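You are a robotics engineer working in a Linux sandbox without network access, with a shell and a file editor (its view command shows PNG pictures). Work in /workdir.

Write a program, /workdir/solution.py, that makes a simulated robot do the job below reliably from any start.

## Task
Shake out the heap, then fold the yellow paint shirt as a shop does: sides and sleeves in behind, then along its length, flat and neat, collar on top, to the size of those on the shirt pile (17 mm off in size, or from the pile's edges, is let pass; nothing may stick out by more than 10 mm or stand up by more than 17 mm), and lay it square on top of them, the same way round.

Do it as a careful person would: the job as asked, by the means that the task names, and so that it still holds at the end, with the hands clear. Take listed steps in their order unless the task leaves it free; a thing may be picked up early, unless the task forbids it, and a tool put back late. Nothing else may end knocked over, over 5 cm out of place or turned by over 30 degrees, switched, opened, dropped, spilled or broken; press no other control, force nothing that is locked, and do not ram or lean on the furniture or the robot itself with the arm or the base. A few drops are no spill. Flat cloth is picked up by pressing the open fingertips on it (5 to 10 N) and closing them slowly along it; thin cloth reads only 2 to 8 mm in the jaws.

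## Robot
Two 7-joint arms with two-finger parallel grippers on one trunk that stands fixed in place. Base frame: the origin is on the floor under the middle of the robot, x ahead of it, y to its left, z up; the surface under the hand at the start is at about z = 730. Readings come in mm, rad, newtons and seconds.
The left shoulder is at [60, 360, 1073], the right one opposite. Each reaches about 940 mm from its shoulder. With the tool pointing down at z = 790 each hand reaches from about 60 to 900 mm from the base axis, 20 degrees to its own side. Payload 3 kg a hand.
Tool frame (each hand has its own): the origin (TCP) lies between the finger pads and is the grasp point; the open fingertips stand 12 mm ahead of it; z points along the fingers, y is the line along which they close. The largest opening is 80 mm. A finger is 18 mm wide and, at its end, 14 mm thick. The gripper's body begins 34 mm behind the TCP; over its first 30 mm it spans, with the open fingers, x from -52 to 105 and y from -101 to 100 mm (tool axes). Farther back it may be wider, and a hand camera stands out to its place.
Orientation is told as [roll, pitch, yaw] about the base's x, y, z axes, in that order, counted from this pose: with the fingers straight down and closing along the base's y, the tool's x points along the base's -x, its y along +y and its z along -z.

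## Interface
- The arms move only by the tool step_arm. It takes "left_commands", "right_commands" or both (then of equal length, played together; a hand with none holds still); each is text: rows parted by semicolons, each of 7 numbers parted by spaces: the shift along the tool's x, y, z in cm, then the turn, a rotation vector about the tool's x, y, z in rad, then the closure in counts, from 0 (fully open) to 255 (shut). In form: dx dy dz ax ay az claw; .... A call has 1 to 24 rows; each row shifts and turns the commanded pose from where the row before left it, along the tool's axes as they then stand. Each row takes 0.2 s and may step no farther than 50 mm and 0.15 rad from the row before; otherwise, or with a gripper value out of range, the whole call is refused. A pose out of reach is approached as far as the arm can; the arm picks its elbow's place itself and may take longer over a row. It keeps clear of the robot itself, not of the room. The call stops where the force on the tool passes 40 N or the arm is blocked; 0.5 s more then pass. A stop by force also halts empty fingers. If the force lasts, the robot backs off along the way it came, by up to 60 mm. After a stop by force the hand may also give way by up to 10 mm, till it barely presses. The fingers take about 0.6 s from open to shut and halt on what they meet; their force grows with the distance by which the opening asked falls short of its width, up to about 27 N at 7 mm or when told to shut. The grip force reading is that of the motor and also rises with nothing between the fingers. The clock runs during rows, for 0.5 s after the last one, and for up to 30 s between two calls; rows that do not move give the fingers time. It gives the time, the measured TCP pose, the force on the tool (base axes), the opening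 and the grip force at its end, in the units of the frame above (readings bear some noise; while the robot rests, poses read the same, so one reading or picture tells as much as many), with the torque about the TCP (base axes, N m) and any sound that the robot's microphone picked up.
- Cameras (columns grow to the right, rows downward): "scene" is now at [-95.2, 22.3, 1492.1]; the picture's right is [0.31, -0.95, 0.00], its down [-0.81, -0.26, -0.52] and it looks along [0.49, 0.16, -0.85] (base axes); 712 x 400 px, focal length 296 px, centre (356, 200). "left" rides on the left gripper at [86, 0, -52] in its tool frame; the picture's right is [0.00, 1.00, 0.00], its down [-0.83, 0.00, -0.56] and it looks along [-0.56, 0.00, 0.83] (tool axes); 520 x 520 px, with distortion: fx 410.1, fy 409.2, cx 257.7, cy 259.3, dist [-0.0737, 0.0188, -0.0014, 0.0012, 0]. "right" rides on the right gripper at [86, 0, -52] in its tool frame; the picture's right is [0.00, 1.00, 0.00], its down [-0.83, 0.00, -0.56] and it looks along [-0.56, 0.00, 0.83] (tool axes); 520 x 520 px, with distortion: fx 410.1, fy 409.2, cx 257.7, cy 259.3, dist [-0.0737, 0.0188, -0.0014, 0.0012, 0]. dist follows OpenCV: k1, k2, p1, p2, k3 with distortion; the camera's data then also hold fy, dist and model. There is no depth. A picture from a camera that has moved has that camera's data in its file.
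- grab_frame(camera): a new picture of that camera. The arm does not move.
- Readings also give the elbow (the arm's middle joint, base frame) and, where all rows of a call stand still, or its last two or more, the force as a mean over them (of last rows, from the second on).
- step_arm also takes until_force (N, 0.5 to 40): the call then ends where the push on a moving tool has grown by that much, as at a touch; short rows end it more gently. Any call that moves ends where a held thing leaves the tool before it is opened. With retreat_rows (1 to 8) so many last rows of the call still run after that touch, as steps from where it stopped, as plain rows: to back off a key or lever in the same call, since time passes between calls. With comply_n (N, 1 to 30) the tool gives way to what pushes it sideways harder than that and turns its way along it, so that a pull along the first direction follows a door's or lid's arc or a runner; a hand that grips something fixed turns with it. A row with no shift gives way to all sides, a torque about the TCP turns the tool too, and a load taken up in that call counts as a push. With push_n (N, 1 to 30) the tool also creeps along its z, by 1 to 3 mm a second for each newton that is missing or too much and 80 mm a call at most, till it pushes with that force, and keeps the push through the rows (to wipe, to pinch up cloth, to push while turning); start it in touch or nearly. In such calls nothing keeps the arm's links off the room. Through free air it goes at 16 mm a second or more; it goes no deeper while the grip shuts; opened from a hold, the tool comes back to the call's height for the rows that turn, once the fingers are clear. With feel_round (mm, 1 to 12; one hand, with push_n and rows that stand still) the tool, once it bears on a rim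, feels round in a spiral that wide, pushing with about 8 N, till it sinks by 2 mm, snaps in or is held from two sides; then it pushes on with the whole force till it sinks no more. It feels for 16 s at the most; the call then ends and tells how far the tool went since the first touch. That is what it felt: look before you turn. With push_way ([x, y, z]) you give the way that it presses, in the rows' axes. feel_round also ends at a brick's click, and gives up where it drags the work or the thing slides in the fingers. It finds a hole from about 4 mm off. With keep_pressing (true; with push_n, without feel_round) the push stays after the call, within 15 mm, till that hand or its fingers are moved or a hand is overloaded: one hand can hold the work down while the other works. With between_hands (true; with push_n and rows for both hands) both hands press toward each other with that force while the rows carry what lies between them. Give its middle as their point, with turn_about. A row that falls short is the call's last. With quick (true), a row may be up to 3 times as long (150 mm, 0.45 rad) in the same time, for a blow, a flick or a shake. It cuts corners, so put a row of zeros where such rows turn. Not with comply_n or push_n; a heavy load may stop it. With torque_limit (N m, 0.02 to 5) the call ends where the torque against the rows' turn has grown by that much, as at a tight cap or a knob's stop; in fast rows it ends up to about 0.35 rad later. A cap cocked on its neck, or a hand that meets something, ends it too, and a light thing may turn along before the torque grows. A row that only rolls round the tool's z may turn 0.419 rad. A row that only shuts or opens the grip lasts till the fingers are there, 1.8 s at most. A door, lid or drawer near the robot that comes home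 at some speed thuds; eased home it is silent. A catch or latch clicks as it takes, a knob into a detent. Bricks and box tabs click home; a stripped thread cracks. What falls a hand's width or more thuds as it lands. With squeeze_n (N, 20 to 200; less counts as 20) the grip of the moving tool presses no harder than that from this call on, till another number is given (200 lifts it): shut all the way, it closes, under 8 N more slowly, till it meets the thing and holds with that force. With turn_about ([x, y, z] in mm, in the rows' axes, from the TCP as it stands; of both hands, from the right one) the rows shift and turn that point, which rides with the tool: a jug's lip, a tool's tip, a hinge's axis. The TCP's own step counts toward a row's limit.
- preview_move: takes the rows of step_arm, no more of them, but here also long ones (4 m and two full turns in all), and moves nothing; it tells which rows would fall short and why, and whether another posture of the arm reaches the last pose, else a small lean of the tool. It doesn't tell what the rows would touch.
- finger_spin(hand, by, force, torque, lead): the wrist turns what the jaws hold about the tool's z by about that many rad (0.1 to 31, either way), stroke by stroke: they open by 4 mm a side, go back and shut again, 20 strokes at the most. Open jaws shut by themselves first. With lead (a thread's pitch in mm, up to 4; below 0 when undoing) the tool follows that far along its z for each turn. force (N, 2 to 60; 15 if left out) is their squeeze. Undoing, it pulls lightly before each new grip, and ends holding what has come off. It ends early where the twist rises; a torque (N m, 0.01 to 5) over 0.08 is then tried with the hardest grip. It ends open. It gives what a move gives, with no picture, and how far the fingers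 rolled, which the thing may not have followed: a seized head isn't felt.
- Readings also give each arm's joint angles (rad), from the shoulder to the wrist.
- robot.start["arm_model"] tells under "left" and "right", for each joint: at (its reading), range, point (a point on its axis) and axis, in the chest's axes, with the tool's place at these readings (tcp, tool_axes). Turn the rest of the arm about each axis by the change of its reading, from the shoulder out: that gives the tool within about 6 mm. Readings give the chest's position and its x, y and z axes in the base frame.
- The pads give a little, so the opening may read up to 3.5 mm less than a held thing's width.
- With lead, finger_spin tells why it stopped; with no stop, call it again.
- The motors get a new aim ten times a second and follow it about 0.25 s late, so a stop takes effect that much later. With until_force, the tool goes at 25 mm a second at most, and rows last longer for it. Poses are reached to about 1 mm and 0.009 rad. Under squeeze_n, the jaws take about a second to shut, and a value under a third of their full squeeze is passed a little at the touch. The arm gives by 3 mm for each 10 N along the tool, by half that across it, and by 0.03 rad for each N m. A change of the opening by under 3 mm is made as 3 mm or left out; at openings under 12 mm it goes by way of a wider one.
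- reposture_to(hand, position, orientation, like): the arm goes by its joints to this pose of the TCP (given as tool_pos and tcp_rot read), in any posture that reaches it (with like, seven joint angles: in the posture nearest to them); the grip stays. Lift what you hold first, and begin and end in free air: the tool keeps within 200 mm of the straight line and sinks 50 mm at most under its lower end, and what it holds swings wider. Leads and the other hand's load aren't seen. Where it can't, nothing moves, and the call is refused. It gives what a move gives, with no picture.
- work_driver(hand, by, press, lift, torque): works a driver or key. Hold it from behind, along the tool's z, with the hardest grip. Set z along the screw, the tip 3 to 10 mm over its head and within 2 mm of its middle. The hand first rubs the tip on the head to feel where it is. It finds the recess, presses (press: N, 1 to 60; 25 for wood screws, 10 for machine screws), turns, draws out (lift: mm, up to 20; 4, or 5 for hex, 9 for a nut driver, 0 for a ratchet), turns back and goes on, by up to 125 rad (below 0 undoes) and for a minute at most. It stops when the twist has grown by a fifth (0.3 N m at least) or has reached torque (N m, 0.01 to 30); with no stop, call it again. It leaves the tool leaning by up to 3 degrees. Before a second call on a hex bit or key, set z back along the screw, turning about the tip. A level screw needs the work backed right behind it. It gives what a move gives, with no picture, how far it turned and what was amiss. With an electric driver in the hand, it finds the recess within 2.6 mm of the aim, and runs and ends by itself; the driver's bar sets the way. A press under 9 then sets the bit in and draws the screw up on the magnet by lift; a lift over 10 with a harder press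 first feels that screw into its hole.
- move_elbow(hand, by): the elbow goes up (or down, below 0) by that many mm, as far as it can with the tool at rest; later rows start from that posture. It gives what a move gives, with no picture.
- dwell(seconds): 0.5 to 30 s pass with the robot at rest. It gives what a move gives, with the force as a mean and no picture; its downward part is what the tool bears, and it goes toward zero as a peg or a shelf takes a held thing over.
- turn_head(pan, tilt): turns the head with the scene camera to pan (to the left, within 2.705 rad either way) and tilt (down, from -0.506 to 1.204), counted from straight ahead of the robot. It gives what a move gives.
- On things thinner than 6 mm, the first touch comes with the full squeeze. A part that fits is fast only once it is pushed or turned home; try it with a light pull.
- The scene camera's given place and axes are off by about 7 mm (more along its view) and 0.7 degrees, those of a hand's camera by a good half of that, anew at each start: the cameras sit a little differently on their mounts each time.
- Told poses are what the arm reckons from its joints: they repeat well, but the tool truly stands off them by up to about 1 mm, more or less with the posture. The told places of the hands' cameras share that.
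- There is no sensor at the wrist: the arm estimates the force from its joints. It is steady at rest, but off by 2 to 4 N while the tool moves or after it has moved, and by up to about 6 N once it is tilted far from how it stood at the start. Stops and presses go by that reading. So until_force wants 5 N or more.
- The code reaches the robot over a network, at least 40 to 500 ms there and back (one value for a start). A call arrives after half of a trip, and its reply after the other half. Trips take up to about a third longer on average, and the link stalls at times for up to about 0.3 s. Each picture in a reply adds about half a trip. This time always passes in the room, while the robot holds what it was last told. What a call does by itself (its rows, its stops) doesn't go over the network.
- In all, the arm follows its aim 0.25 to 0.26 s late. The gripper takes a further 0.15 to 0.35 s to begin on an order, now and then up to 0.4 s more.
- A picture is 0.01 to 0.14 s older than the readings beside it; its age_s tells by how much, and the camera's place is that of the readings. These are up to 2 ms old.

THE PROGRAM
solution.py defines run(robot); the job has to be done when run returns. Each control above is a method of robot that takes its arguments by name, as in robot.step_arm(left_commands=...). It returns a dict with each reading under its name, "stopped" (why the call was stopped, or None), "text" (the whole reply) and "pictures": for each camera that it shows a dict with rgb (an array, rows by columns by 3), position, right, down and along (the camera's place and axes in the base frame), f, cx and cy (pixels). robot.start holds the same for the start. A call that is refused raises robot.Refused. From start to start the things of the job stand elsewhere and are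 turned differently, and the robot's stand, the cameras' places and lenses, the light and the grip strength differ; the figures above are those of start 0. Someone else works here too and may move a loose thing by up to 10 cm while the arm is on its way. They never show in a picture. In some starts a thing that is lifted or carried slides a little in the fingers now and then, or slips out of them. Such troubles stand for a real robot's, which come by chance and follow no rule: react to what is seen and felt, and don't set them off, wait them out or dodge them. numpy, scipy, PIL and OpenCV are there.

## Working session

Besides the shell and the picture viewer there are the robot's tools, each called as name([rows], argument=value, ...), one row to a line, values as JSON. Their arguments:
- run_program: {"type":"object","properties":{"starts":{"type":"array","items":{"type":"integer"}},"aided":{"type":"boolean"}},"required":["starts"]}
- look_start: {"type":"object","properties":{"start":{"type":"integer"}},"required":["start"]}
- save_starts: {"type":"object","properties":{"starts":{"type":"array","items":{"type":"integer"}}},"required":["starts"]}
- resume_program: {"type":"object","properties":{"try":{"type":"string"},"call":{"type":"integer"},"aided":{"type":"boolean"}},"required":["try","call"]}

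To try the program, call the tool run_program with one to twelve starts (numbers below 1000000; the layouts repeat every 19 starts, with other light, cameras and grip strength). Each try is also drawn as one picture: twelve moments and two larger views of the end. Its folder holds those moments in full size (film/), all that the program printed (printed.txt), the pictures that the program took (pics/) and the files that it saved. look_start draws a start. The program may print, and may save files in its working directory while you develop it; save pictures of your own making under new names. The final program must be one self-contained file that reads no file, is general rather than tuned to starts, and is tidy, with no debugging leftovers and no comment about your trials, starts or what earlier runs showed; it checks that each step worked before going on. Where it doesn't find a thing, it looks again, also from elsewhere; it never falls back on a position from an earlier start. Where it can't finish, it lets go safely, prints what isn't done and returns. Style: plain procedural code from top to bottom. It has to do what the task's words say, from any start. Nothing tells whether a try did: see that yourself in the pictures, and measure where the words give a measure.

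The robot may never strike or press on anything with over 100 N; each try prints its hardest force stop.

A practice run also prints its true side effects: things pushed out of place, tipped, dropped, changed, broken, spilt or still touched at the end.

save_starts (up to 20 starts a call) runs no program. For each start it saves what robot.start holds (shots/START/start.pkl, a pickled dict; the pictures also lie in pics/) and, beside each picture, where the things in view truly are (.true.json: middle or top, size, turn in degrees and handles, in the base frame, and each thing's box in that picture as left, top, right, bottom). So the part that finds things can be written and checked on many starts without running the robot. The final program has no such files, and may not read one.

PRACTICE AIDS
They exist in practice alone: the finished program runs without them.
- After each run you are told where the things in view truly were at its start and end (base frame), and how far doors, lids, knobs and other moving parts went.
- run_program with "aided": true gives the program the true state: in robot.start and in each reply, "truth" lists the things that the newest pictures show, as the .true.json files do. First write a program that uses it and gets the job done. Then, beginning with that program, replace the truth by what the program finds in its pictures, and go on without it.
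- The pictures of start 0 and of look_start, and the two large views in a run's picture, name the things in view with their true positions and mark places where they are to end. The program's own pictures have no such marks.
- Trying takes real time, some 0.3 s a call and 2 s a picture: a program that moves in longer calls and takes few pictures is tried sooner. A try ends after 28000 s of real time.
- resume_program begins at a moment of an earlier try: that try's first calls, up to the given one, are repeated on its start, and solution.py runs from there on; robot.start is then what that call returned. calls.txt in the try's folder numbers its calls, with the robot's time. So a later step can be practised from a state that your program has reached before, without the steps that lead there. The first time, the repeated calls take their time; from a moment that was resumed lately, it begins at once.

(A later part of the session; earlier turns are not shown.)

View /tmp/b.png

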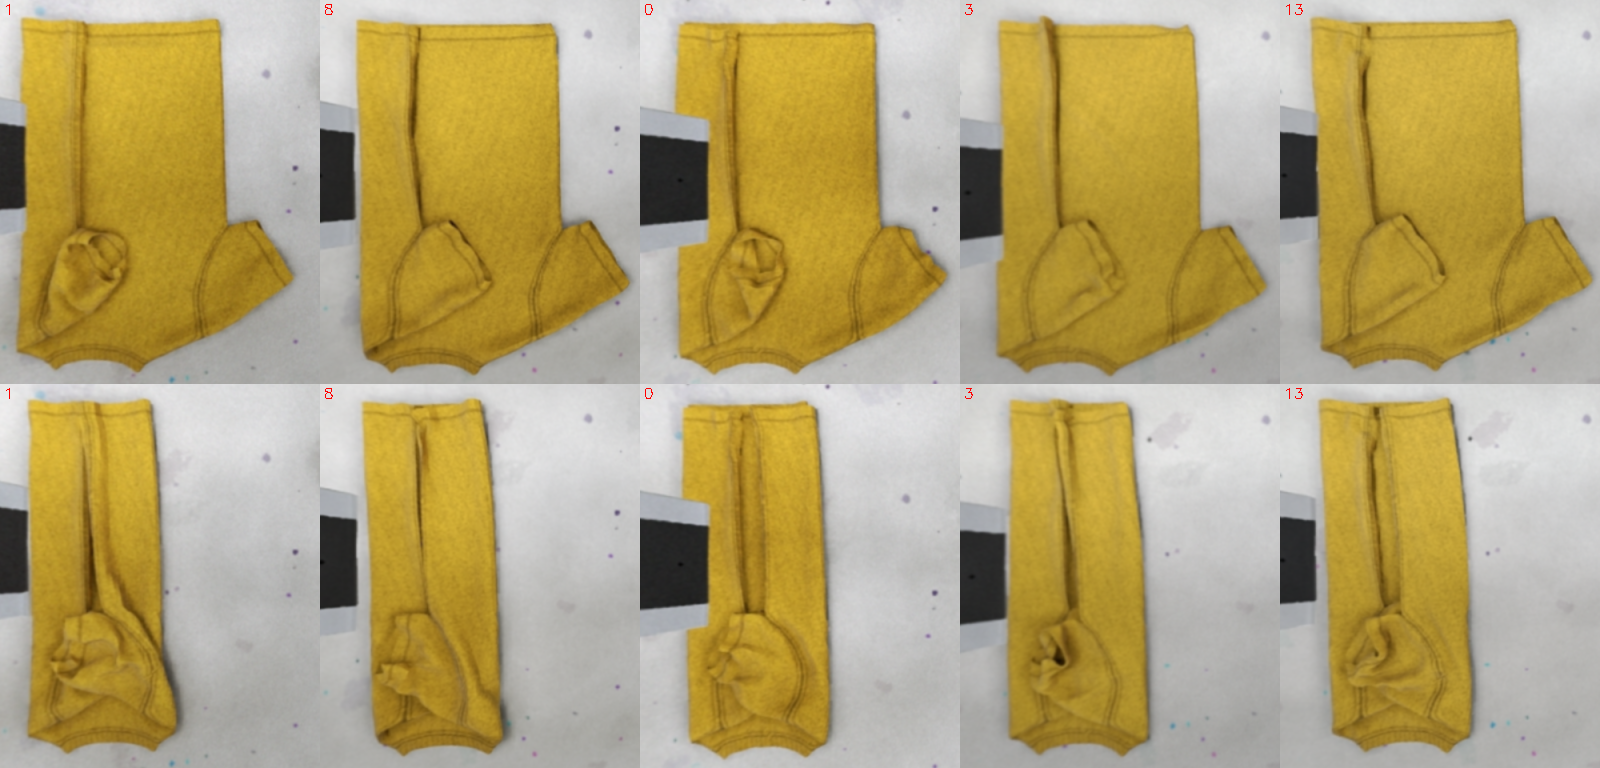

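```bash
cd /workdir && python dev/seq.py /tmp/s.png 028_start6 028_start7 028_start18 028_start0 | cut -c1-120
```

```text
028_start6 inspect over c/f/l/r [ 7.  5. 13.  5.] box 238x204 top 806.0 pile [615.0, -253.0] -84.0
028_start6 inspect over c/f/l/r [7. 5. 5. 2.] box 238x193 top 809.0 pile [615.0, -253.0] -84.0
028_start6 inspect over c/f/l/r [ 8.  4. 10.  3.] box 238x200 top 800.0 pile [615.0, -253.0] -84.0
028_start6 track_pile over c/f/l/r [ 8.  4. 10.  4.] box 238x200 top 800.0 pile [615.0, -253.0] -84.0
028_start6 track_pile over c/f/l/r [ 8.  6.  4. 12.] box 238x203 top 800.0 pile [728.0, -494.0] -81.0
028_start7 inspect over c/f/l/r [ 2. -5. -4.  1.] box 226x185 top 805.0 pile [608.0, -249.0] -84.0
028_start7 inspect over c/f/l/r [ 2. -5. -4.  1.] box 226x185 top 805.0 pile [608.0, -249.0] -84.0
028_start7 inspect over c/f/l/r [ 8. -7. -1. -1.] box 228x185 top 798.0 pile [608.0, -249.0] -84.0
028_start7 track_pile over c/f/l/r [ 8. -6. -1. -0.] box 229x185 top 798.0 pile [608.0, -249.0] -84.0
028_start7 track_pile over c/f/l/r [  2.  -4. -20.  14.] box 225x184 top 798.0 pile [686.0, -527.0] -104.0
028_start18 inspect over c/f/l/r [11. -0.  7.  9.] box 235x200 top 806.0 pile [596.0, -267.0] -83.0
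028_start18 inspect over c/f/l/r [11. -1.  5.  4.] box 235x194 top 805.0 pile [596.0, -267.0] -83.0
028_start18 inspect over c/f/l/r [10.  1.  7.  7.] box 233x200 top 801.0 pile [596.0, -267.0] -83.0
028_start18 track_pile over c/f/l/r [11.  1.  8.  7.] box 234x200 top 801.0 pile [596.0, -267.0] -83.0
028_start18 track_pile over c/f/l/r [13.  4.  1. 11.] box 235x199 top 801.0 pile [602.0, -469.0] -100.0
028_start0 inspect over c/f/l/r [-3.  4. 14. -2.] box 230x200 top 805.0 pile [611.0, -250.0] -85.0
028_start0 inspect over c/f/l/r [-3.  3.  9. -2.] box 229x194 top 806.0 pile [611.0, -250.0] -85.0
028_start0 inspect over c/f/l/r [-2.  3. 10. -1.] box 230x198 top 800.0 pile [611.0, -250.0] -85.0
028_start0 track_pile over c/f/l/r [-2.  3. 10. -1.] box 230x198 top 800.0 pile [611.0, -250.0] -85.0
028_start0 track_pile over c/f/l/r [-2.  3.  8. -0.] box 229x196 top 800.0 pile [669.0, -524.0] -83.0
```

View /tmp/s.png

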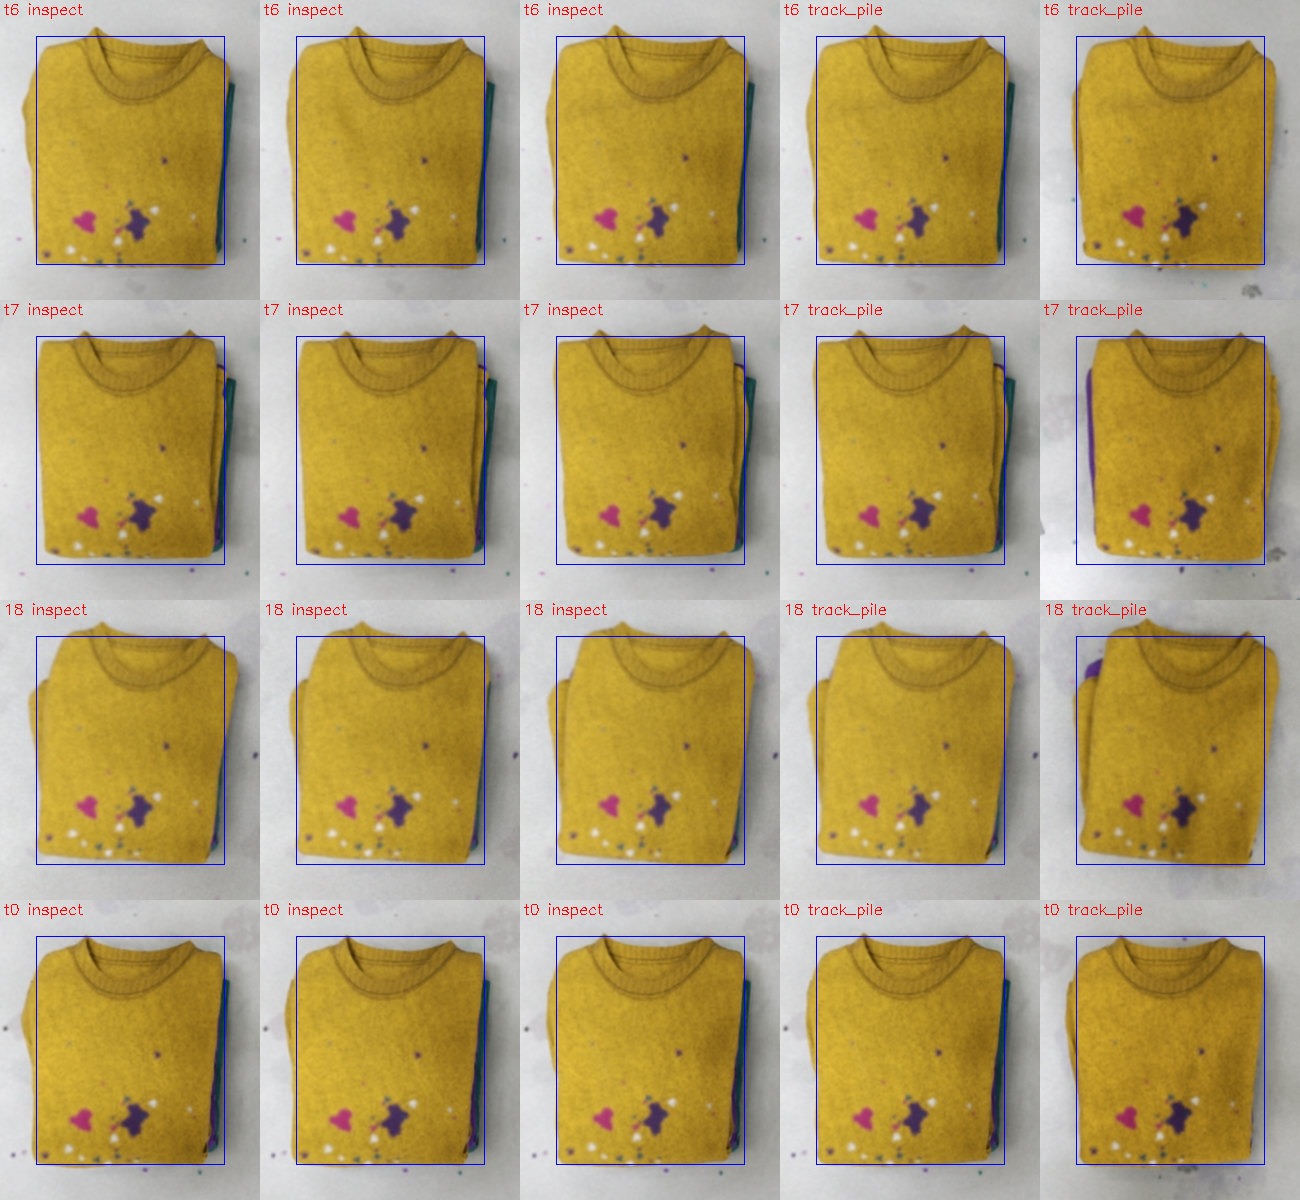

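```bash
cd /workdir && cat > dev/pick.py <<'EOF'
import sys,re
for d in sys.argv[1:]:
    L=open(f'/workdir/runs/{d}/log.txt').read().split('\n')
    I=[k for k,l in enumerate(L) if l.startswith('== pick_up')]
    if not I: continue
    out=[]
    for k in range(I[0],len(L)):
        if L[k].startswith('RES lay_on'): break
        if L[k].startswith('[') and 'step_arm' in L[k] and L[k+2].startswith('     r'):
            v=[[float(x) for x in re.findall(r'-?\d+\.?\d*',L[k+j])] for j in (1,2)]
            if 'set_opening' in L[k] and 'pinch' in L[k]: out.append(f'z {v[0][2]}/{v[1][2]} F {v[0][8]}/{v[1][8]} w {v[0][9]}/{v[1][9]}')
            elif L[k].endswith('pick_up') or L[k].endswith('lay_on'): out.append(f'{v[0][9]}/{v[1][9]}')
    print(d,*out[:4],sep=' | ')
EOF
python dev/pick.py 028_start{18,6,8,15,0,11,13,1,7,3,5} 024_start{63,65,73,57,60,62,64,70,75}
```

```text
028_start18 | z 752.9/751.2 F 6.3/6.3 w 4.8/6.4 | 4.6/6.4 | 4.5/6.3 | 4.5/6.4
028_start6 | z 753.0/750.4 F 8.0/5.5 w 6.2/7.4 | 4.8/7.2 | 4.6/7.2 | 4.6/7.2
028_start8 | z 750.6/751.3 F 3.7/9.6 w 5.5/6.5 | 5.2/6.0 | 4.9/6.0 | 4.9/6.0
028_start15 | z 753.9/751.9 F 3.5/7.5 w 5.2/5.9 | 4.8/5.9 | 4.8/5.9 | 4.8/5.9
028_start0 | z 751.9/750.6 F 6.6/4.8 w 6.7/6.6 | 6.3/6.3 | 6.2/6.2 | 6.3/6.3
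028_start11 | z 753.5/752.0 F 6.6/5.7 w 6.3/7.8 | 6.1/6.7 | 5.9/6.5 | 6.1/6.7
028_start13 | z 752.2/750.9 F 4.2/4.5 w 6.1/5.5 | 6.0/5.4 | 5.8/5.4 | 6.0/5.4
028_start1 | z 752.5/750.3 F 5.0/8.3 w 4.7/5.9 | 4.3/5.9 | 4.3/5.6 | 4.3/5.6
028_start7 | z 750.6/751.0 F 3.3/4.3 w 5.0/7.3 | 5.0/6.9 | 4.6/6.9 | 4.6/6.9
028_start3 | z 752.2/751.4 F 2.9/5.1 w 6.7/6.7 | 6.1/6.5 | 6.1/6.3 | 6.1/6.5
028_start5 | z 750.6/750.9 F 3.4/6.4 w 6.5/6.5 | 6.3/6.3 | 6.1/6.3 | 6.3/6.3
024_start63 | z 752.7/750.3 F 4.9/7.7 w 5.8/6.1 | 5.2/5.9 | 5.2/5.9 | 5.2/5.9
024_start65 | z 753.3/750.4 F 3.8/6.9 w 3.2/6.5 | 3.2/6.2 | 3.2/6.2 | 3.0/6.2
024_start73 | z 752.3/750.7 F 7.2/5.0 w 4.9/6.3 | 4.8/6.1 | 4.6/6.1 | 4.6/6.1
024_start57 | z 752.1/751.3 F 6.0/5.5 w 6.0/6.4 | 5.3/6.0 | 5.3/5.8 | 5.3/6.0
024_start60 | z 751.5/750.6 F 6.9/4.6 w 6.7/7.0 | 6.1/6.7 | 5.9/6.7 | 5.9/6.8
024_start62 | z 751.6/750.7 F 4.2/5.5 w 3.9/7.8 | 3.5/7.4 | 3.5/7.0 | 3.5/7.4
024_start64 | z 752.7/752.4 F 3.8/10.1 w 8.8/6.5 | 7.9/6.1 | 7.9/6.1 | 8.1/6.1
024_start70 | z 752.4/750.6 F 5.0/4.2 w 5.4/5.8 | 5.1/5.4 | 4.8/5.4 | 4.8/5.8
024_start75 | z 751.8/751.0 F 4.7/8.2 w 7.2/6.8 | 7.2/6.5 | 6.8/6.5 | 6.8/6.5
```

```bash
cd /workdir && ls && wc -l src/*.py && cat src/a_head.py
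```

```text
__pycache__
dev
pics
runs
shots
solution.py
src
src_023
src_024
start0
  103 src/a_head.py
  113 src/b_move.py
  186 src/c_see.py
  195 src/d_look.py
  594 src/e_job.py
 1191 total
"""Shakes out the yellow shirt, folds it as a shop does and lays it on the shirt pile.

Lengths are in mm and angles in rad, in the base frame. A pose is (position, rotation matrix).
"""
from types import SimpleNamespace

import cv2
import numpy as np
from scipy.optimize import least_squares
from scipy.spatial import cKDTree
from scipy.spatial.transform import Rotation

HANDS = ('left', 'right')
SIDE = {'left': 1, 'right': -1}
OTHER = {'left': 'right', 'right': 'left'}
SHOULDER = {hand: np.array([60.0, 360.0 * SIDE[hand]]) for hand in HANDS}
FINGERS_DOWN = np.diag([-1.0, 1.0, -1.0])
TABLE = 730.0
FINGERTIP = 12.0    # the fingertips stand this far ahead of the TCP
PLY = 3.0           # thickness of the flat shirt, front and back together

# Half of the shirt's body: (distance from the hem, distance from the middle line).
HEM_CORNER, ARMPIT, SHOULDER_SEAM, COLLAR_TIP = (0, 160), (255, 160), (388, 138), (430, 55)

CAMERA_AT, CAMERA_LOOKS = np.array([86.0, 0, -52]), np.array([-0.56, 0, 0.83])
POSTURE = {'left': [0.0, 0.0, 0.5, 1.82, -0.2, 1.4, -1.0], 'right': [-1.4, 0.45, 1.9, 1.96, -0.62, 1.5, -0.92]}
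PARKING = {'left': (500, 260), 'right': (480, -400)}
REACH, EASY_REACH, WRIST = 785, (365, 768), 207
PRESS, TOUCH = 3.3, 1.6
LAY_OPENING, LAY_BITE, LAY_LEAN, SLACK = 38, 27, 0.45, 12
SHAKE = np.array([(0, 0, 90), (0, 0, 0), (0, 0, 90), (0, 0, 0)])
ROUNDS, FLAT, BLOTS, SHUFFLE, HEM_X = 7, (6, 16), 500, 100, 755
ARCH, DUCK, CORNER_STATION, TAPER, NARROW = 0.85, 0.32, 24, 26, 10
SIDE_OPENING, SIDE_BITE, SIDE_LOSS, SIDE_LEAN, SIDE_HEIGHTS, SIDE_MISS = 34, np.array([22, 26]), np.array([26, 14]), (0.3, 0.45), (20, 36), 14
HEM_SPAN, HEM_OPENING, HEM_BITE, HEM_LOSS, HEM_LEAN, HEM_HEIGHT, LENGTH_MISS = 126, 38, 27, 18, 0.55, 50, 14
END_OPENING, END_BITE, END_SWEEP, END_LEAN, END_CLEAR, OVER, SHORT = 48, 32, 55, 0.5, 16, 15, 2
END_SPAN, END_INWARD, END_SLIT = 130, {'left': 0.25, 'right': 0.0}, 28
PUSHER, GYRATION, PILE_LOFT, END_REST, PUSH_TILT = 14, 80, 7, 18, 0.55
HANDOVER, STRETCH, DRIFT, PILE_RIM, EDGE_MISS, STICK_OUT, MISFIT = -210, 12, (1.0, -0.5), 4.5, 16, 12, 22
TUCKS, TUCK_OPENING, TUCK_DEPTH = (-25, 25, 75), 18, 12
PATS = [(30, 66), (30, 33), (30, 0), (30, -33), (30, -66), (-62, -66), (-62, 0), (-62, 66)]

now = SimpleNamespace()


class Setback(Exception):
    """A step did not come out as it should."""


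# ---------------------------------------------------------------- geometry

def turn(vector):
    return Rotation.from_rotvec(vector).as_matrix()


def unit(vector):
    return np.asarray(vector, float) / np.linalg.norm(vector)


def left_of(direction):
    return np.array([-direction[1], direction[0]])


def turned(direction, angle):
    return np.cos(angle) * np.asarray(direction) + np.sin(angle) * left_of(direction)


def angle_between(first, second):
    return np.arctan2(left_of(first) @ second, np.dot(first, second))


def distance(a, b):
    return np.linalg.norm(np.subtract(a, b), axis=-1)


def at_height(point, height):
    return np.array([point[0], point[1], TABLE + height])


def rotation_of(attitude):
    """Fingers down with the camera at a heading, then the fingertips leaned toward x and y."""
    heading, lean_x, lean_y = attitude
    return turn([lean_y, -lean_x, 0]) @ turn([0, 0, heading - np.pi]) @ FINGERS_DOWN


def tips_at(point, height, rotation):
    """The pose that puts the fingertips so high over this point of the table."""
    return at_height(point, height + 9 * abs(rotation[2, 0])) - FINGERTIP * rotation[:, 2], rotation


def attitude_of(hand, rotation):
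    """The inverse of rotation_of, with the heading counted within the range of this hand's wrist."""
    fingers = rotation[:, 2]
    lean = fingers[:2] / np.sinc(np.arccos(np.clip(-fingers[2], -1, 1)) / np.pi)
    camera = turn([-lean[1], lean[0], 0]) @ rotation[:, 0]
    heading = (SIDE[hand] * np.arctan2(camera[1], camera[0]) + 0.9) % (2 * np.pi) - 0.9
    return np.array([SIDE[hand] * heading, *lean])


def facing(camera, lean=(0, 0)):
    return rotation_of((np.arctan2(camera[1], camera[0]), *lean))
```

```bash
cd /workdir && cat src/e_job.py
```

```text
# ---------------------------------------------------------------- handling cloth

def check_hold(hands):
    if any(now.reading[hand + '_width'] < 1.0 for hand in hands):
        raise Setback('the fingers hold no cloth')


def check_unmoved(cloth, hand, point):
    """Compares the cloth round this point, seen from the hand above it, with the last look."""
    corner = np.round(point) - 50
    colours, seen = from_above(picture_from(hand), corner, (100, 100), cloth.level)
    before = cv2.getRectSubPix(cloth.patch * 255, (100, 100), tuple(corner - cloth.corner + 49.5)) > 127
    if seen.sum() > 2000 and np.mean((is_yellow(colours) != before)[seen]) > 0.3:
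        raise Setback('the shirt has been moved')


def over(spots, height, opening, step=45):
    """The waypoint that puts the fingertips so high over {hand: (point, rotation)}."""
    return {'step': step, **{hand: (*tips_at(point, height, rotation), opening) for hand, (point, rotation) in spots.items()}}


def pinch(cloth, spots, opening, thickness=PLY, via=()):
    """Presses the open fingertips on the cloth at {hand: (point, rotation)} and closes them."""
    def pressing(heights):
        return {'step': 5, **{hand: (*tips_at(point, heights[hand], rotation), opening) for hand, (point, rotation) in spots.items()}}

    move(*via, over(spots, 110, opening))
    for hand, (point, _) in spots.items():
        check_unmoved(cloth, hand, point)
    heights = dict.fromkeys(spots, thickness - PRESS)
    attempt(move, over(spots, thickness + 25, opening), over(spots, thickness + 8, opening, 18), pressing(heights))
    for _ in range(4):
        give = {hand: pose(hand)[0][2] - now.aim[hand][0][2] for hand in spots}
        wrong = [hand for hand in spots if give[hand] > PRESS + 1.5 or (give[hand] < PRESS - 1.5 and heights[hand] > -2)]
        if not wrong:
            break
        heights.update({hand: heights[hand] + give[hand] - PRESS for hand in wrong})
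        move(pressing(heights))
    if not attempt(set_opening, spots, 0):      # a fingertip has caught on the table; the hands have given way since
        move(shifted(spots, [0, 0, 0.5]))
        set_opening(spots, 0)
    check_hold(spots)


def let_go(way, opening):
    """Lets the held edge fall flat and draws the hands off along this way and upward."""
    check_hold(HANDS)
    set_opening(HANDS, opening)
    move(shifted(HANDS, [*(25 * way), 15], step=15), shifted(HANDS, [*(25 * way), 80]))


def turn_over(ends):
    """Carries what the hands hold over an arc to {hand: pose}."""
    starts = {hand: now.aim[hand] for hand in ends}
    longest = max(distance(starts[hand][0], ends[hand][0]) for hand in ends)
    paths = {hand: [] for hand in ends}
    for angle in np.linspace(0, np.pi, max(8, int(longest / 24)) + 1)[1:]:
        part = (1 - np.cos(angle)) / 2
        for hand, (goal, rotation) in ends.items():
            start = starts[hand][0]
            rise = (ARCH * distance(start[:2], goal[:2]) - (goal - start)[2]) / 2 * np.sin(angle)
            swing = Rotation.from_matrix(rotation @ starts[hand][1].T).as_rotvec()
            paths[hand].append((start + (goal - start) * part + [0, 0, rise], turn(swing * part) @ starts[hand][1], 0))
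    play(paths)


def slide(strokes, via=()):
    """Sets the shut fingertips on the cloth and draws it over the table through a list of {hand: (point, rotation)}."""
    move(*via, over(strokes[0], 100, 0), over(strokes[0], 16, 0))
    attempt(move, *[over(spots, TOUCH, 0, 10) for spots in strokes])
    move(shifted(HANDS, [0, 0, 100]))


def apart(spots):
    """The waypoint from which hands that work one behind the other come in, each from its own side."""
    return {hand: (at_height((np.clip(point[0], 460, 720), now.lane + 125 * SIDE[hand]), 200), facing((1, 0)))
            for hand, (point, _) in spots.items()}


# ---------------------------------------------------------------- shaking out

def share_out(points):
    """Gives each hand one of two points: the one on its side, or the far one to the arm that is nearer."""
    a, b = points
    far_side = np.clip((a[1] + b[1]) / 400, -0.5, 0.5)
    return dict(zip(HANDS, (a, b) if (a - b) @ [far_side, 1] > 0 else (b, a)))


def tip_spots(cloth):
    """Where to pinch the two tips of the cloth that lie farthest apart."""
    outline = cloth.outline[::2]
    gaps = distance(outline[:, None], outline)
    tips = share_out(outline[list(np.unravel_index(gaps.argmax(), gaps.shape))])
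    cells = np.argwhere(cloth.patch)[::5, ::-1] + cloth.corner
    spots = {}
    for hand, side in SIDE.items():
        outward = unit(tips[hand] - cells[distance(cells, tips[hand]) < 45].mean(0))
        camera = unit(outward + side * unit(tips['left'] - tips['right']))
        point = tips[hand] - 34 * outward
        spots[hand] = point, facing(camera, reach_lean(hand, point, left_of(camera)))
    return spots


def hem_spots(cloth, hem):
    """Where to pinch the hem near its two ends."""
    ends = share_out(hem.ends)
    spots = {}
    for hand, side in SIDE.items():
        camera = side * unit(ends['left'] - ends['right'])
        point = ends[hand] - 18 * camera
        near = cloth.outline[(np.abs((cloth.outline - point) @ camera) < 5) & (distance(cloth.outline, point) < 50)]
        if len(near):
            point = point + hem.inward * np.min((near - point) @ hem.inward)
        point = point + hem.inward * (LAY_BITE - LAY_OPENING / 2)
        spots[hand] = point, facing(camera, reach_lean(hand, point, left_of(camera)))
    return spots


def shake_and_lay():
    """Lifts what both hands hold, draws it taut, shakes it and lays it out away from the robot."""
    span = distance(now.aim['left'][0], now.aim['right'][0])
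    move(shifted(HANDS, [15, 0, 80]), abreast(400, 470, max(span - 10, 150)))
    check_hold(HANDS)
    move({'step': 10, **abreast(400, 470, 470)}, until_force=6)
    check_hold(HANDS)
    span = distance(pose('left')[0], pose('right')[0]) - SLACK
    move(abreast(400, 470, span))
    play({hand: [(now.aim[hand][0] + stroke, now.aim[hand][1], 0) for stroke in SHAKE] for hand in HANDS}, quick=True)
    end = max(690, now.front + 425)
    spare = REACH - distance((end, abs(now.lane) - span / 2), SHOULDER['right'])
    lean = np.clip(spare / WRIST, 0, LAY_LEAN)
    move(abreast(end - 435, 440, span), {'step': 35, **abreast(end - 35, 85, span, -0.8 * lean)},
         {'step': 20, **abreast(end, 60, span, -lean)})
    check_hold(HANDS)
    set_opening(HANDS, 40)
    off = min(25, 8 + 50 * lean)
    move({'step': 15, **abreast(end + off, 75, span, 0.005 * off - lean)}, abreast(end + off, 150, span))


def turn_round(cloth, hem, angle):
    """Turns the spread shirt on the table by about this angle, and leaves its hem within easy reach."""
    middle, to_hem = cloth.middle, turned(hem.middle - cloth.middle, angle)
    steps = int(abs(angle) / 1.2) + 1
    swing = angle / steps * (1.15 if steps > 1 else 1.05)
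    for step in range(steps):
        goal, strokes = np.array([now.front + 320, now.lane - 50]), []
        if step == steps - 1:
            goal = np.array([np.clip(goal[0], now.front + 90 - to_hem[0], 725 - to_hem[0]), now.lane - 20])
        for part in np.linspace(0, 1, 7):
            across = turned((0, 1), (part - 0.5) * swing)
            strokes.append({hand: (middle + part * (goal - middle) + 105 * side * across, facing(side * across, -0.1 * side * across))
                            for hand, side in SIDE.items()})
        slide(strokes)
        middle = goal


def read_shirt():
    """Looks at the shirt; gives the look, its likeliest hem and its place, or None for those that don't show."""
    cloth = look()
    edges = straight_edges(cloth)
    if not edges or edges[0].score < -1.0:
        return cloth, None, None
    shirt = fit_body(cloth, edges[0])
    flat = shirt.miss < FLAT[0] and shirt.worst < FLAT[1] and shirt.axis[0] < -0.97 and cloth.blots < BLOTS
    return cloth, edges[0], shirt if flat else None


def spread_out():
    """Shakes and lays the shirt until it lies flat on its front, collar toward the robot."""
    for _ in range(ROUNDS):
        cloth, hem, shirt = read_shirt()
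        if shirt:
            return shirt
        if not hem:
            pinch(cloth, tip_spots(cloth), 50, thickness=3 * PLY)
            shake_and_lay()
            continue
        # Laid out by its hem, the shirt turns over if the hem lay nearest, and stays as it is otherwise.
        angle = angle_between(hem.inward, (1 if cloth.blots > BLOTS else -1, 0))
        spots = hem_spots(cloth, hem)
        if abs(angle) > 0.9 or not within_reach(spots):
            turn_round(cloth, hem, angle)
        else:
            pinch(cloth, spots, LAY_OPENING, thickness=PLY if hem.stitch > 0.05 else 2 * PLY)
            shake_and_lay()
    raise Setback('the shirt does not lie flat')


def in_file(shirt, far_hand, points, leans=(0, 0)):
    """Spots for both hands on one side of the shirt, near the hem and near the sleeve, with the fingertips leaned outward.

    The near hand ducks under the other arm as far as it reaches across.
    """
    outward, near_hand = SIDE[far_hand] * across_of(shirt), OTHER[far_hand]
    far_lean = reach_lean(far_hand, points[0] - leans[0] * WRIST * outward, outward)
    duck = DUCK * np.clip((distance(points[1], SHOULDER[near_hand]) - 520) / 100, 0, 1)
    return {far_hand: (points[0], facing(-shirt.axis, far_lean + leans[0] * outward)),
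            near_hand: (points[1], facing(-shirt.axis, -duck * shirt.axis + leans[1] * outward))}


def draw_out_sleeves(shirt):
    """Slides the shirt to the right and back, so that the table rolls out the sleeve that trails."""
    for hand, sleeve, middle_line in (('right', 135, now.lane - SHUFFLE), ('left', 185, now.lane + 5)):
        goal = SimpleNamespace(hem=np.array([max(HEM_X, now.front + 410), middle_line]), axis=np.array([-1.0, 0]))
        marks = np.array([70, 305]), SIDE[hand] * np.array([125, sleeve])
        strokes = [in_file(place, hand, to_table(place, *marks), (0.15, 0.15)) for place in (shirt, goal)]
        slide(strokes, via=[apart(strokes[0])])
        move(apart(strokes[1]))
        if hand == 'right':
            shirt = fit_body(look(), SimpleNamespace(middle=goal.hem, inward=goal.axis))
    cloth, _, shirt = read_shirt()
    if not shirt:
        raise Setback('the shirt does not lie flat')
    return cloth, shirt


# ---------------------------------------------------------------- folding

def reach_across(cloth, shirt, along, side):
    """How far the cloth reaches to this side of the shirt's middle line, so far from the hem."""
    points = to_shirt(shirt, cloth.outline)
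    near = side * points[np.abs(points[:, 0] - along) < 9, 1]
    if not np.any(near > 0):
        raise Setback('the shirt has shifted')
    return np.median(near[near > near.max() - 15])


def sleeve_tip(cloth, shirt, side):
    """How far from the hem the sleeve on this side reaches out farthest."""
    alongs = np.arange(290, 345, 5)
    return alongs[np.argmax([reach_across(cloth, shirt, along, side) for along in alongs])]


def fold_side(cloth, shirt, hand, creases):
    """Folds this hand's side and sleeve over the back, to lie so far from the middle line at the hem and at the sleeve."""
    side = SIDE[hand]
    alongs = np.array([CORNER_STATION, sleeve_tip(cloth, shirt, side)])
    held = np.array([reach_across(cloth, shirt, along, side) for along in alongs]) - SIDE_BITE
    flaps = held - creases
    # Closing, the fingers draw the whole shirt outward by half of their opening.
    starts = to_table(shirt, alongs, side * (held + SIDE_OPENING / 2))
    ends = to_table(shirt, alongs, side * (creases - flaps + SIDE_OPENING / 2 + SIDE_LOSS))
    spots = in_file(shirt, hand, starts)
    pinch(cloth, spots, SIDE_OPENING, via=[apart(spots)])
    turn_over({name: tips_at(point, height, rotation)
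               for (name, (point, rotation)), height in zip(in_file(shirt, hand, ends, SIDE_LEAN).items(), SIDE_HEIGHTS)})
    let_go(-side * across_of(shirt), 34)
    move(apart(spots))


def fold_sides(cloth, shirt, width):
    """Folds both sides in, the hem end a little narrower; gives the last look and the strip's rectangle."""
    widths = np.array([width - TAPER, width])
    fold_side(cloth, shirt, 'left', widths / 2)
    cloth = look(2 * PLY)
    folded = np.array([reach_across(cloth, shirt, along, 1) for along in (CORNER_STATION, 320)])
    left_over = folded[0] + reach_across(cloth, shirt, CORNER_STATION, -1) - HEM_CORNER[1]
    if abs(left_over - widths[0] / 2) > SIDE_MISS or abs(np.diff(folded - widths / 2)) > 2 * SIDE_MISS:
        raise Setback('the first side did not fold in straight')
    fold_side(cloth, shirt, 'right', widths - folded)
    cloth = look(2 * PLY)
    strip = box_round(cloth.outline, shirt.axis)
    if abs(strip.width - width) > SIDE_MISS:
        raise Setback('the sides did not fold in to the width of the pile')
    return cloth, strip


def fold_length(cloth, strip, length):
    """Folds the hem up over the back; gives the packet's rectangle."""
    collar, across = strip.middle + strip.axis * strip.length / 2, across_of(strip)
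    spots, ends = {}, {}
    for hand, side in SIDE.items():
        line = collar + side * HEM_SPAN / 2 * across
        near = cloth.outline[np.abs((cloth.outline - line) @ across) < 8]
        held = np.max((line - near) @ strip.axis) - HEM_BITE
        start = line - (held + HEM_OPENING / 2) * strip.axis
        inward = np.clip((distance(start, SHOULDER[hand]) - 700) / 250, 0.12, 0.34)
        spots[hand] = start, facing(side * across, -side * inward * across)
        end = line - (2 * length - held + HEM_OPENING / 2 + HEM_LOSS) * strip.axis
        ends[hand] = tips_at(end, HEM_HEIGHT, facing(side * across, -HEM_LEAN * strip.axis))
    pinch(cloth, spots, HEM_OPENING, thickness=2 * PLY)
    turn_over(ends)
    let_go(strip.axis, 40)
    packet = box_round(look(3 * PLY).outline, strip.axis)
    if abs(packet.length - length) > LENGTH_MISS or abs(packet.width - strip.width) > SIDE_MISS:
        raise Setback('the shirt did not fold to the length of the pile')
    return packet


def fold_shirt():
    """Shakes out and folds the shirt; gives the packet's rectangle."""
    cloth, shirt = draw_out_sleeves(spread_out())
    cloth, strip = fold_sides(cloth, shirt, now.pile.width - NARROW)
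    return fold_length(cloth, strip, now.pile.length - SHORT)


# ---------------------------------------------------------------- moving the pile

def along_arc(pile, run, bend):
    """The pile after it has slid so far to its left (to its right below 0), turning by so much for each mm."""
    swing = abs(run) * bend
    chord = run * np.sinc(swing / 2 / np.pi) * turned(left_of(pile.axis), swing / 2)
    return SimpleNamespace(**{**vars(pile), 'middle': pile.middle + chord, 'axis': turned(pile.axis, swing)})


def push_point(pile, run, bend, gap=0.0):
    """Where the fingertips bear on the pile's side to drive it along such an arc."""
    ahead = np.sign(run) * left_of(pile.axis)
    return pile.middle - ahead * (pile.width / 2 + PUSHER + gap) - bend * GYRATION ** 2 * left_of(ahead)


def push_tilt(run):
    """On the way back the pushing hand leans clear of the shirt on top."""
    return PUSH_TILT if run < 0 else 0.0


def overreach(hand, pile, run, bend):
    """The forward lean that this hand needs to push the pile."""
    wrist = push_point(pile, run, bend) + np.sin(push_tilt(run)) * WRIST * left_of(pile.axis)
    return max(distance(wrist, SHOULDER[hand]) - REACH + 45 * push_tilt(run), 0) / (0.8 * WRIST)


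def plan_route(pile, side, misses):
    """Two arcs (run, bend) toward this side that keep the right hand within reach and the misses of the end small."""
    def arcs(x):
        return [(side * x[0], x[1] / 1e4), (side * x[2], x[3] / 1e4)]

    def cost(x):
        place, strain = pile, []
        for run, bend in arcs(x):
            strain += [overreach('right', along_arc(place, part * run, bend), run, bend) - 0.15 for part in (0, 0.5, 1)]
            place = along_arc(place, run, bend)
        return [*misses(place), *np.maximum(strain, 0) / 0.025, *(x / [500, 100, 500, 100])]

    fits = [least_squares(cost, [run, bend, run, -bend], bounds=([1, -70] * 2, [400, 70] * 2))
            for run in (100, 200) for bend in (-45, -15, 15, 45)]
    return arcs(min(fits, key=lambda fit: fit.cost).x)


def push_pile(hand, arcs):
    """Pushes the pile along the arcs with the open fingertips, low against the bottom shirt."""
    def behind(place, gap=0.0, rise=0.0, step=8):
        lean, across = np.clip(overreach(hand, place, run, bend) - nearer / WRIST, 0, 0.25), left_of(place.axis)
        point = push_point(place, run, bend, gap) - nearer * place.axis
        height = (1 if run < 0 else 4) + 35 * lean + rise
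        return {'step': step, hand: (*tips_at(point, height, facing(-across, lean * place.axis - push_tilt(run) * across)), opening)}

    opening = 80 if arcs[0][0] < 0 or overreach(hand, now.pile, *arcs[0]) < 0.08 else 56
    for number, (run, bend) in enumerate(arcs):
        places = [along_arc(now.pile, part * run, bend) for part in np.linspace(0, 1, int(abs(run) / 15) + 2)]
        # Tilted fingers ride up on the pile unless both are low; so the hand pushes nearer to the robot rather than lean.
        nearer = min(WRIST * max(overreach(hand, place, run, bend) for place in places), 30) if run < 0 else 0
        if number == 0:
            move(behind(now.pile, 20, 130, 45), behind(now.pile, 20, 25, 45))
            now.home = now.home or now.pile
        move(behind(now.pile, 14, step=15))
        for _ in range(3):
            through = attempt(move, *[behind(place) for place in places])
            places = places[np.argmin([distance(behind(place)[hand][0], pose(hand)[0]) for place in places]):]
            now.pile = places[-1 if through else 0]
            if through:
                break
        move(behind(now.pile, 14, step=15))
    move(behind(now.pile, 22, 130, 45))


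def berth_misses(pile, packet):
    """How badly a place suits the pile: both hands must reach all over it, and it must leave the packet free."""
    across = left_of(pile.axis)
    extent = sum(np.abs(box.axis) * box.length + np.abs(left_of(box.axis)) * box.width for box in (pile, packet)) / 2
    gaps = (pile.middle - packet.middle) * [1, -1] - extent
    overs = [distance(pile.middle + 128 * pile.axis + 65 * across, SHOULDER['left']) - 870,
             465 - distance(pile.middle - 82 * pile.axis - 65 * across, SHOULDER['right']),
             distance(pile.middle + 195 * across, SHOULDER['right']) - 795,
             np.min([55, 22] - gaps)]
    return [*np.maximum(overs, 0) / 8, pile.axis[1] / 0.2]


def home_misses(pile):
    return [*(pile.middle - now.home.middle) / 5, angle_between(pile.axis, now.home.axis) / 0.06]


def park(hand):
    unwind(hand, at_height(PARKING[hand], 400), facing((0, SIDE[hand])))


def fetch_pile(packet):
    """Slides the pile to where both hands reach it, and measures it there."""
    park('left')
    for pushes in range(4):
        now.pile = measure_pile(now.pile.middle)
        if np.max(np.abs(berth_misses(now.pile, packet))) < 2.5:
            return
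        if pushes < 3:
            push_pile('right', plan_route(now.pile, 1, lambda place: berth_misses(place, packet)))
    raise Setback('the pile did not follow the push')


def track_pile():
    """Measures the pile anew, by the yellow shirt where that covers it."""
    park('left')
    pictures = pile_pictures(now.pile.middle)
    cloth = map_on_pile(pictures)
    if cloth:
        box = box_round(cloth.outline, now.pile.axis)
        now.pile = SimpleNamespace(**{**vars(now.pile), 'middle': box.middle, 'axis': box.axis})
    else:
        now.pile = read_pile(pictures, now.pile.middle) or measure_pile()


def return_pile():
    """Slides the pile back to where it stood; the left hand begins where the right one doesn't reach."""
    if not now.home:
        return
    for _ in range(4):
        track_pile()
        if distance(now.pile.middle, now.home.middle) < 35 and now.pile.axis @ now.home.axis > np.cos(0.4):
            return
        park('right')
        if overreach('right', now.pile, -1, 0) > 0.1 and now.pile.middle[1] > HANDOVER + 35:
            push_pile('left', [(HANDOVER - now.pile.middle[1], 0)])
        else:
            push_pile('right', plan_route(now.pile, -1, home_misses))
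    raise Setback('the pile is not back in its place')


# ---------------------------------------------------------------- stacking

def side_by_side(point, axis, lean):
    """Spots for both hands on the packet's fold, whose middle is at this point."""
    across = left_of(axis)
    return {hand: (point + side * END_SPAN / 2 * across, facing(side * across, lean * axis - side * END_INWARD[hand] * across))
            for hand, side in SIDE.items()}


def pick_up(cloth, packet, base):
    """Takes the packet, which lies so high over the table, by its fold and lifts it until it hangs."""
    ahead, hang = packet.axis * np.sign(packet.axis[0]), packet.length - END_BITE
    fold = packet.middle - packet.axis * (packet.length / 2 - END_BITE + END_OPENING / 2)
    pinch(cloth, side_by_side(fold, ahead, 0), END_OPENING, thickness=base + 4 * PLY)
    move(*[over(side_by_side(fold + packet.axis * hang * (1 - np.cos(angle)), ahead, 0.2 * angle), base + 10 + hang * np.sin(angle), 0)
           for angle in np.linspace(0, 1.3, 11)[1:]],
         over(side_by_side(fold + packet.axis * hang * 0.8, ahead, 0.3), hang + now.pile.height + 45, 0, 25))
    check_hold(HANDS)


def lay_on(length, shift):
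    """Lays the hanging packet on the pile, collar end first and front on top, shifted (along, across) by so much."""
    axis, across = now.pile.axis, left_of(now.pile.axis)
    hang, top = length - END_BITE, now.pile.height + PILE_LOFT
    end = now.pile.middle + axis * (END_REST - now.pile.length / 2 + shift[0]) + across * shift[1]
    start = end + axis * (hang + OVER)
    lean = np.clip((distance(start + END_SPAN / 2 * across, SHOULDER['left']) - 820) / 130, END_LEAN, 0.9)
    move(over(side_by_side(start, axis, lean), top + hang + 35, 0, 30))
    check_hold(HANDS)
    move(over(side_by_side(start, axis, lean), top + hang + 8, 0, 15),
         over(side_by_side(end + 25 * axis, axis, END_LEAN), top + END_CLEAR + 18, 0, 20),
         over(side_by_side(end, axis, END_LEAN), top + END_CLEAR, 0, 12))
    check_hold(HANDS)
    set_opening(HANDS, END_SLIT)
    move(shifted(HANDS, [*(-END_SWEEP * axis), 0], step=12),
         over(side_by_side(end - (END_SWEEP + 10) * axis, axis, -0.1), top + 110, END_SLIT))


def transfer(packet):
    """Turns the packet over from the table onto the pile, unless it lies there already."""
    cloth = look(3 * PLY)
    found = box_round(cloth.outline, packet.axis)
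    if distance(found.middle, now.pile.middle) < 100:
        return
    if max(abs(found.length - packet.length), abs(found.width - packet.width)) > 20 or found.axis @ packet.axis < 0.8:
        raise Setback('the folded shirt has come undone')
    pick_up(cloth, found, 0)
    lay_on(found.length + STRETCH, DRIFT)


def map_on_pile(pictures):
    """The footprint of the yellow shirt if it lies on the pile, else None."""
    cloth = map_cloth(pictures, now.pile.middle, TABLE + now.pile.height + PILE_LOFT + 10, (440, 440))
    return cloth if cloth and distance(cloth.middle, now.pile.middle) < 110 else None


def inspect():
    """Looks at the shirt on the pile; gives the look and how far its edges stand out: (collar, left), (fold, right)."""
    park('left')
    cloth = map_on_pile(pile_pictures(now.pile.middle))
    if not cloth:
        raise Setback('the shirt does not lie on the pile')
    points = (cloth.outline - now.pile.middle) @ np.column_stack([now.pile.axis, left_of(now.pile.axis)])
    return cloth, np.array([points.max(0), -points.min(0)]) - np.array([now.pile.length, now.pile.width]) / 2 - PILE_RIM


def lies_square(overhangs):
    return -EDGE_MISS < overhangs.min() and overhangs.max() < STICK_OUT


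def tuck_in():
    """Nudges both sides of the shirt in to the pile's edges, wherever it stands out over them."""
    axis, across = now.pile.axis, left_of(now.pile.axis)
    points = (inspect()[0].outline - now.pile.middle) @ np.column_stack([axis, across])
    edge = now.pile.width / 2 + PILE_RIM

    def beside(along, gaps, height, step):
        spots = {}
        for (hand, side), gap in zip(SIDE.items(), gaps):
            outward = now.pile.middle + along * axis + side * edge * across - SHOULDER[hand]
            lean = unit(outward) * max(np.linalg.norm(outward) - 745, 0) / WRIST
            spots[hand] = now.pile.middle + along * axis + side * (edge + 9 + gap) * across, facing(side * across, lean)
        return over(spots, now.pile.height + height, TUCK_OPENING, step)

    overhangs = {along: (points[np.abs(points[:, 0] - along) < 25, 1:] * [1, -1]).max(0, initial=0) - edge for along in TUCKS}
    stations = [along for along in TUCKS if overhangs[along].max() > 4]
    if not stations:
        return
    hands_up()
    move(beside(stations[0], (34, 34), 100, 45))
    for along in stations:
        # The cloth springs back, so the fingers rise over the pile's rim and go on a little.
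        move(beside(along, (34, 34), -1, 25), beside(along, (2, 2), -1, 8), beside(along, (2, 2), PILE_LOFT + 2, 6),
             beside(along, -np.clip(overhangs[along], -2, TUCK_DEPTH), PILE_LOFT + 2, 4), beside(along, (34, 34), PILE_LOFT + 2, 12))
    move(beside(stations[-1], (34, 34), 130, 45))


def pat_flat():
    """Presses the shirt down at a few places, above all where the sleeves lie."""
    axis, across, top = now.pile.axis, left_of(now.pile.axis), now.pile.height + PILE_LOFT
    rotation = facing(-across, 0.2 * across)
    park('left')
    for along, aside in PATS:
        spot = {'right': (now.pile.middle + along * axis + aside * across, rotation)}
        move({'right': (at_height(now.aim['right'][0], max(now.aim['right'][0][2] - TABLE, top + 62)),)}, over(spot, top + 50, 44))
        move(over(spot, top + 2, 44, 5), until_force=12)
    move(shifted(['right'], [0, 0, 120]))


# ---------------------------------------------------------------- the job

def withdraw():
    """Sets down what the hands hold, lets go of it and raises them."""
    middle = np.mean([now.aim[hand][0] for hand in HANDS], axis=0)
    if any(now.opening[hand] == 0 and now.reading[hand + '_width'] >= 1.0 for hand in HANDS) and middle[2] > TABLE + 160:
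        clear = np.array([max(470, now.front + 140), now.lane, middle[2]])
        attempt(move, shifted(HANDS, clear - middle), shifted(HANDS, at_height(clear, 110) - middle, step=25))
    attempt(set_opening, HANDS, 40)
    for hand in HANDS:
        if now.aim[hand][0][2] < TABLE + 200:
            attempt(move, shifted([hand], -60 * now.aim[hand][1][:, 2] + [0, 0, 30], step=20))
    attempt(hands_up)


def insist(tries, step, *arguments):
    """Runs a step; after a setback the hands withdraw, and it is begun anew."""
    for left in reversed(range(tries)):
        try:
            return step(*arguments)
        except Setback:
            withdraw()
            if not left:
                raise


def get_bearings():
    calibrate()
    cloth = look()
    now.pile = measure_pile()
    survey(cloth, now.pile)


def fold_and_stack():
    insist(2, return_pile)      # in case that an earlier round has left it out of place
    packet = insist(3, fold_shirt)
    insist(2, fetch_pile, packet)
    insist(3, transfer, packet)
    attempt(insist, 1, tuck_in)
    inspect()


def do_job():
    insist(2, get_bearings)
    insist(2, fold_and_stack)
    pat_flat()
    if not lies_square(inspect()[1]):
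        raise Setback('the shirt does not lie square on the pile')


def run(robot):
    now.robot, now.reading, now.mount, now.lane, now.front, now.home = robot, robot.start, {}, -40.0, 300.0, None
    now.aim = {hand: pose(hand) for hand in HANDS}
    now.opening = dict.fromkeys(HANDS, 80)
    for tries, step in ((1, do_job), (2, return_pile)):
        try:
            insist(tries, step)
        except Setback as setback:
            print('Not done:', setback)
```

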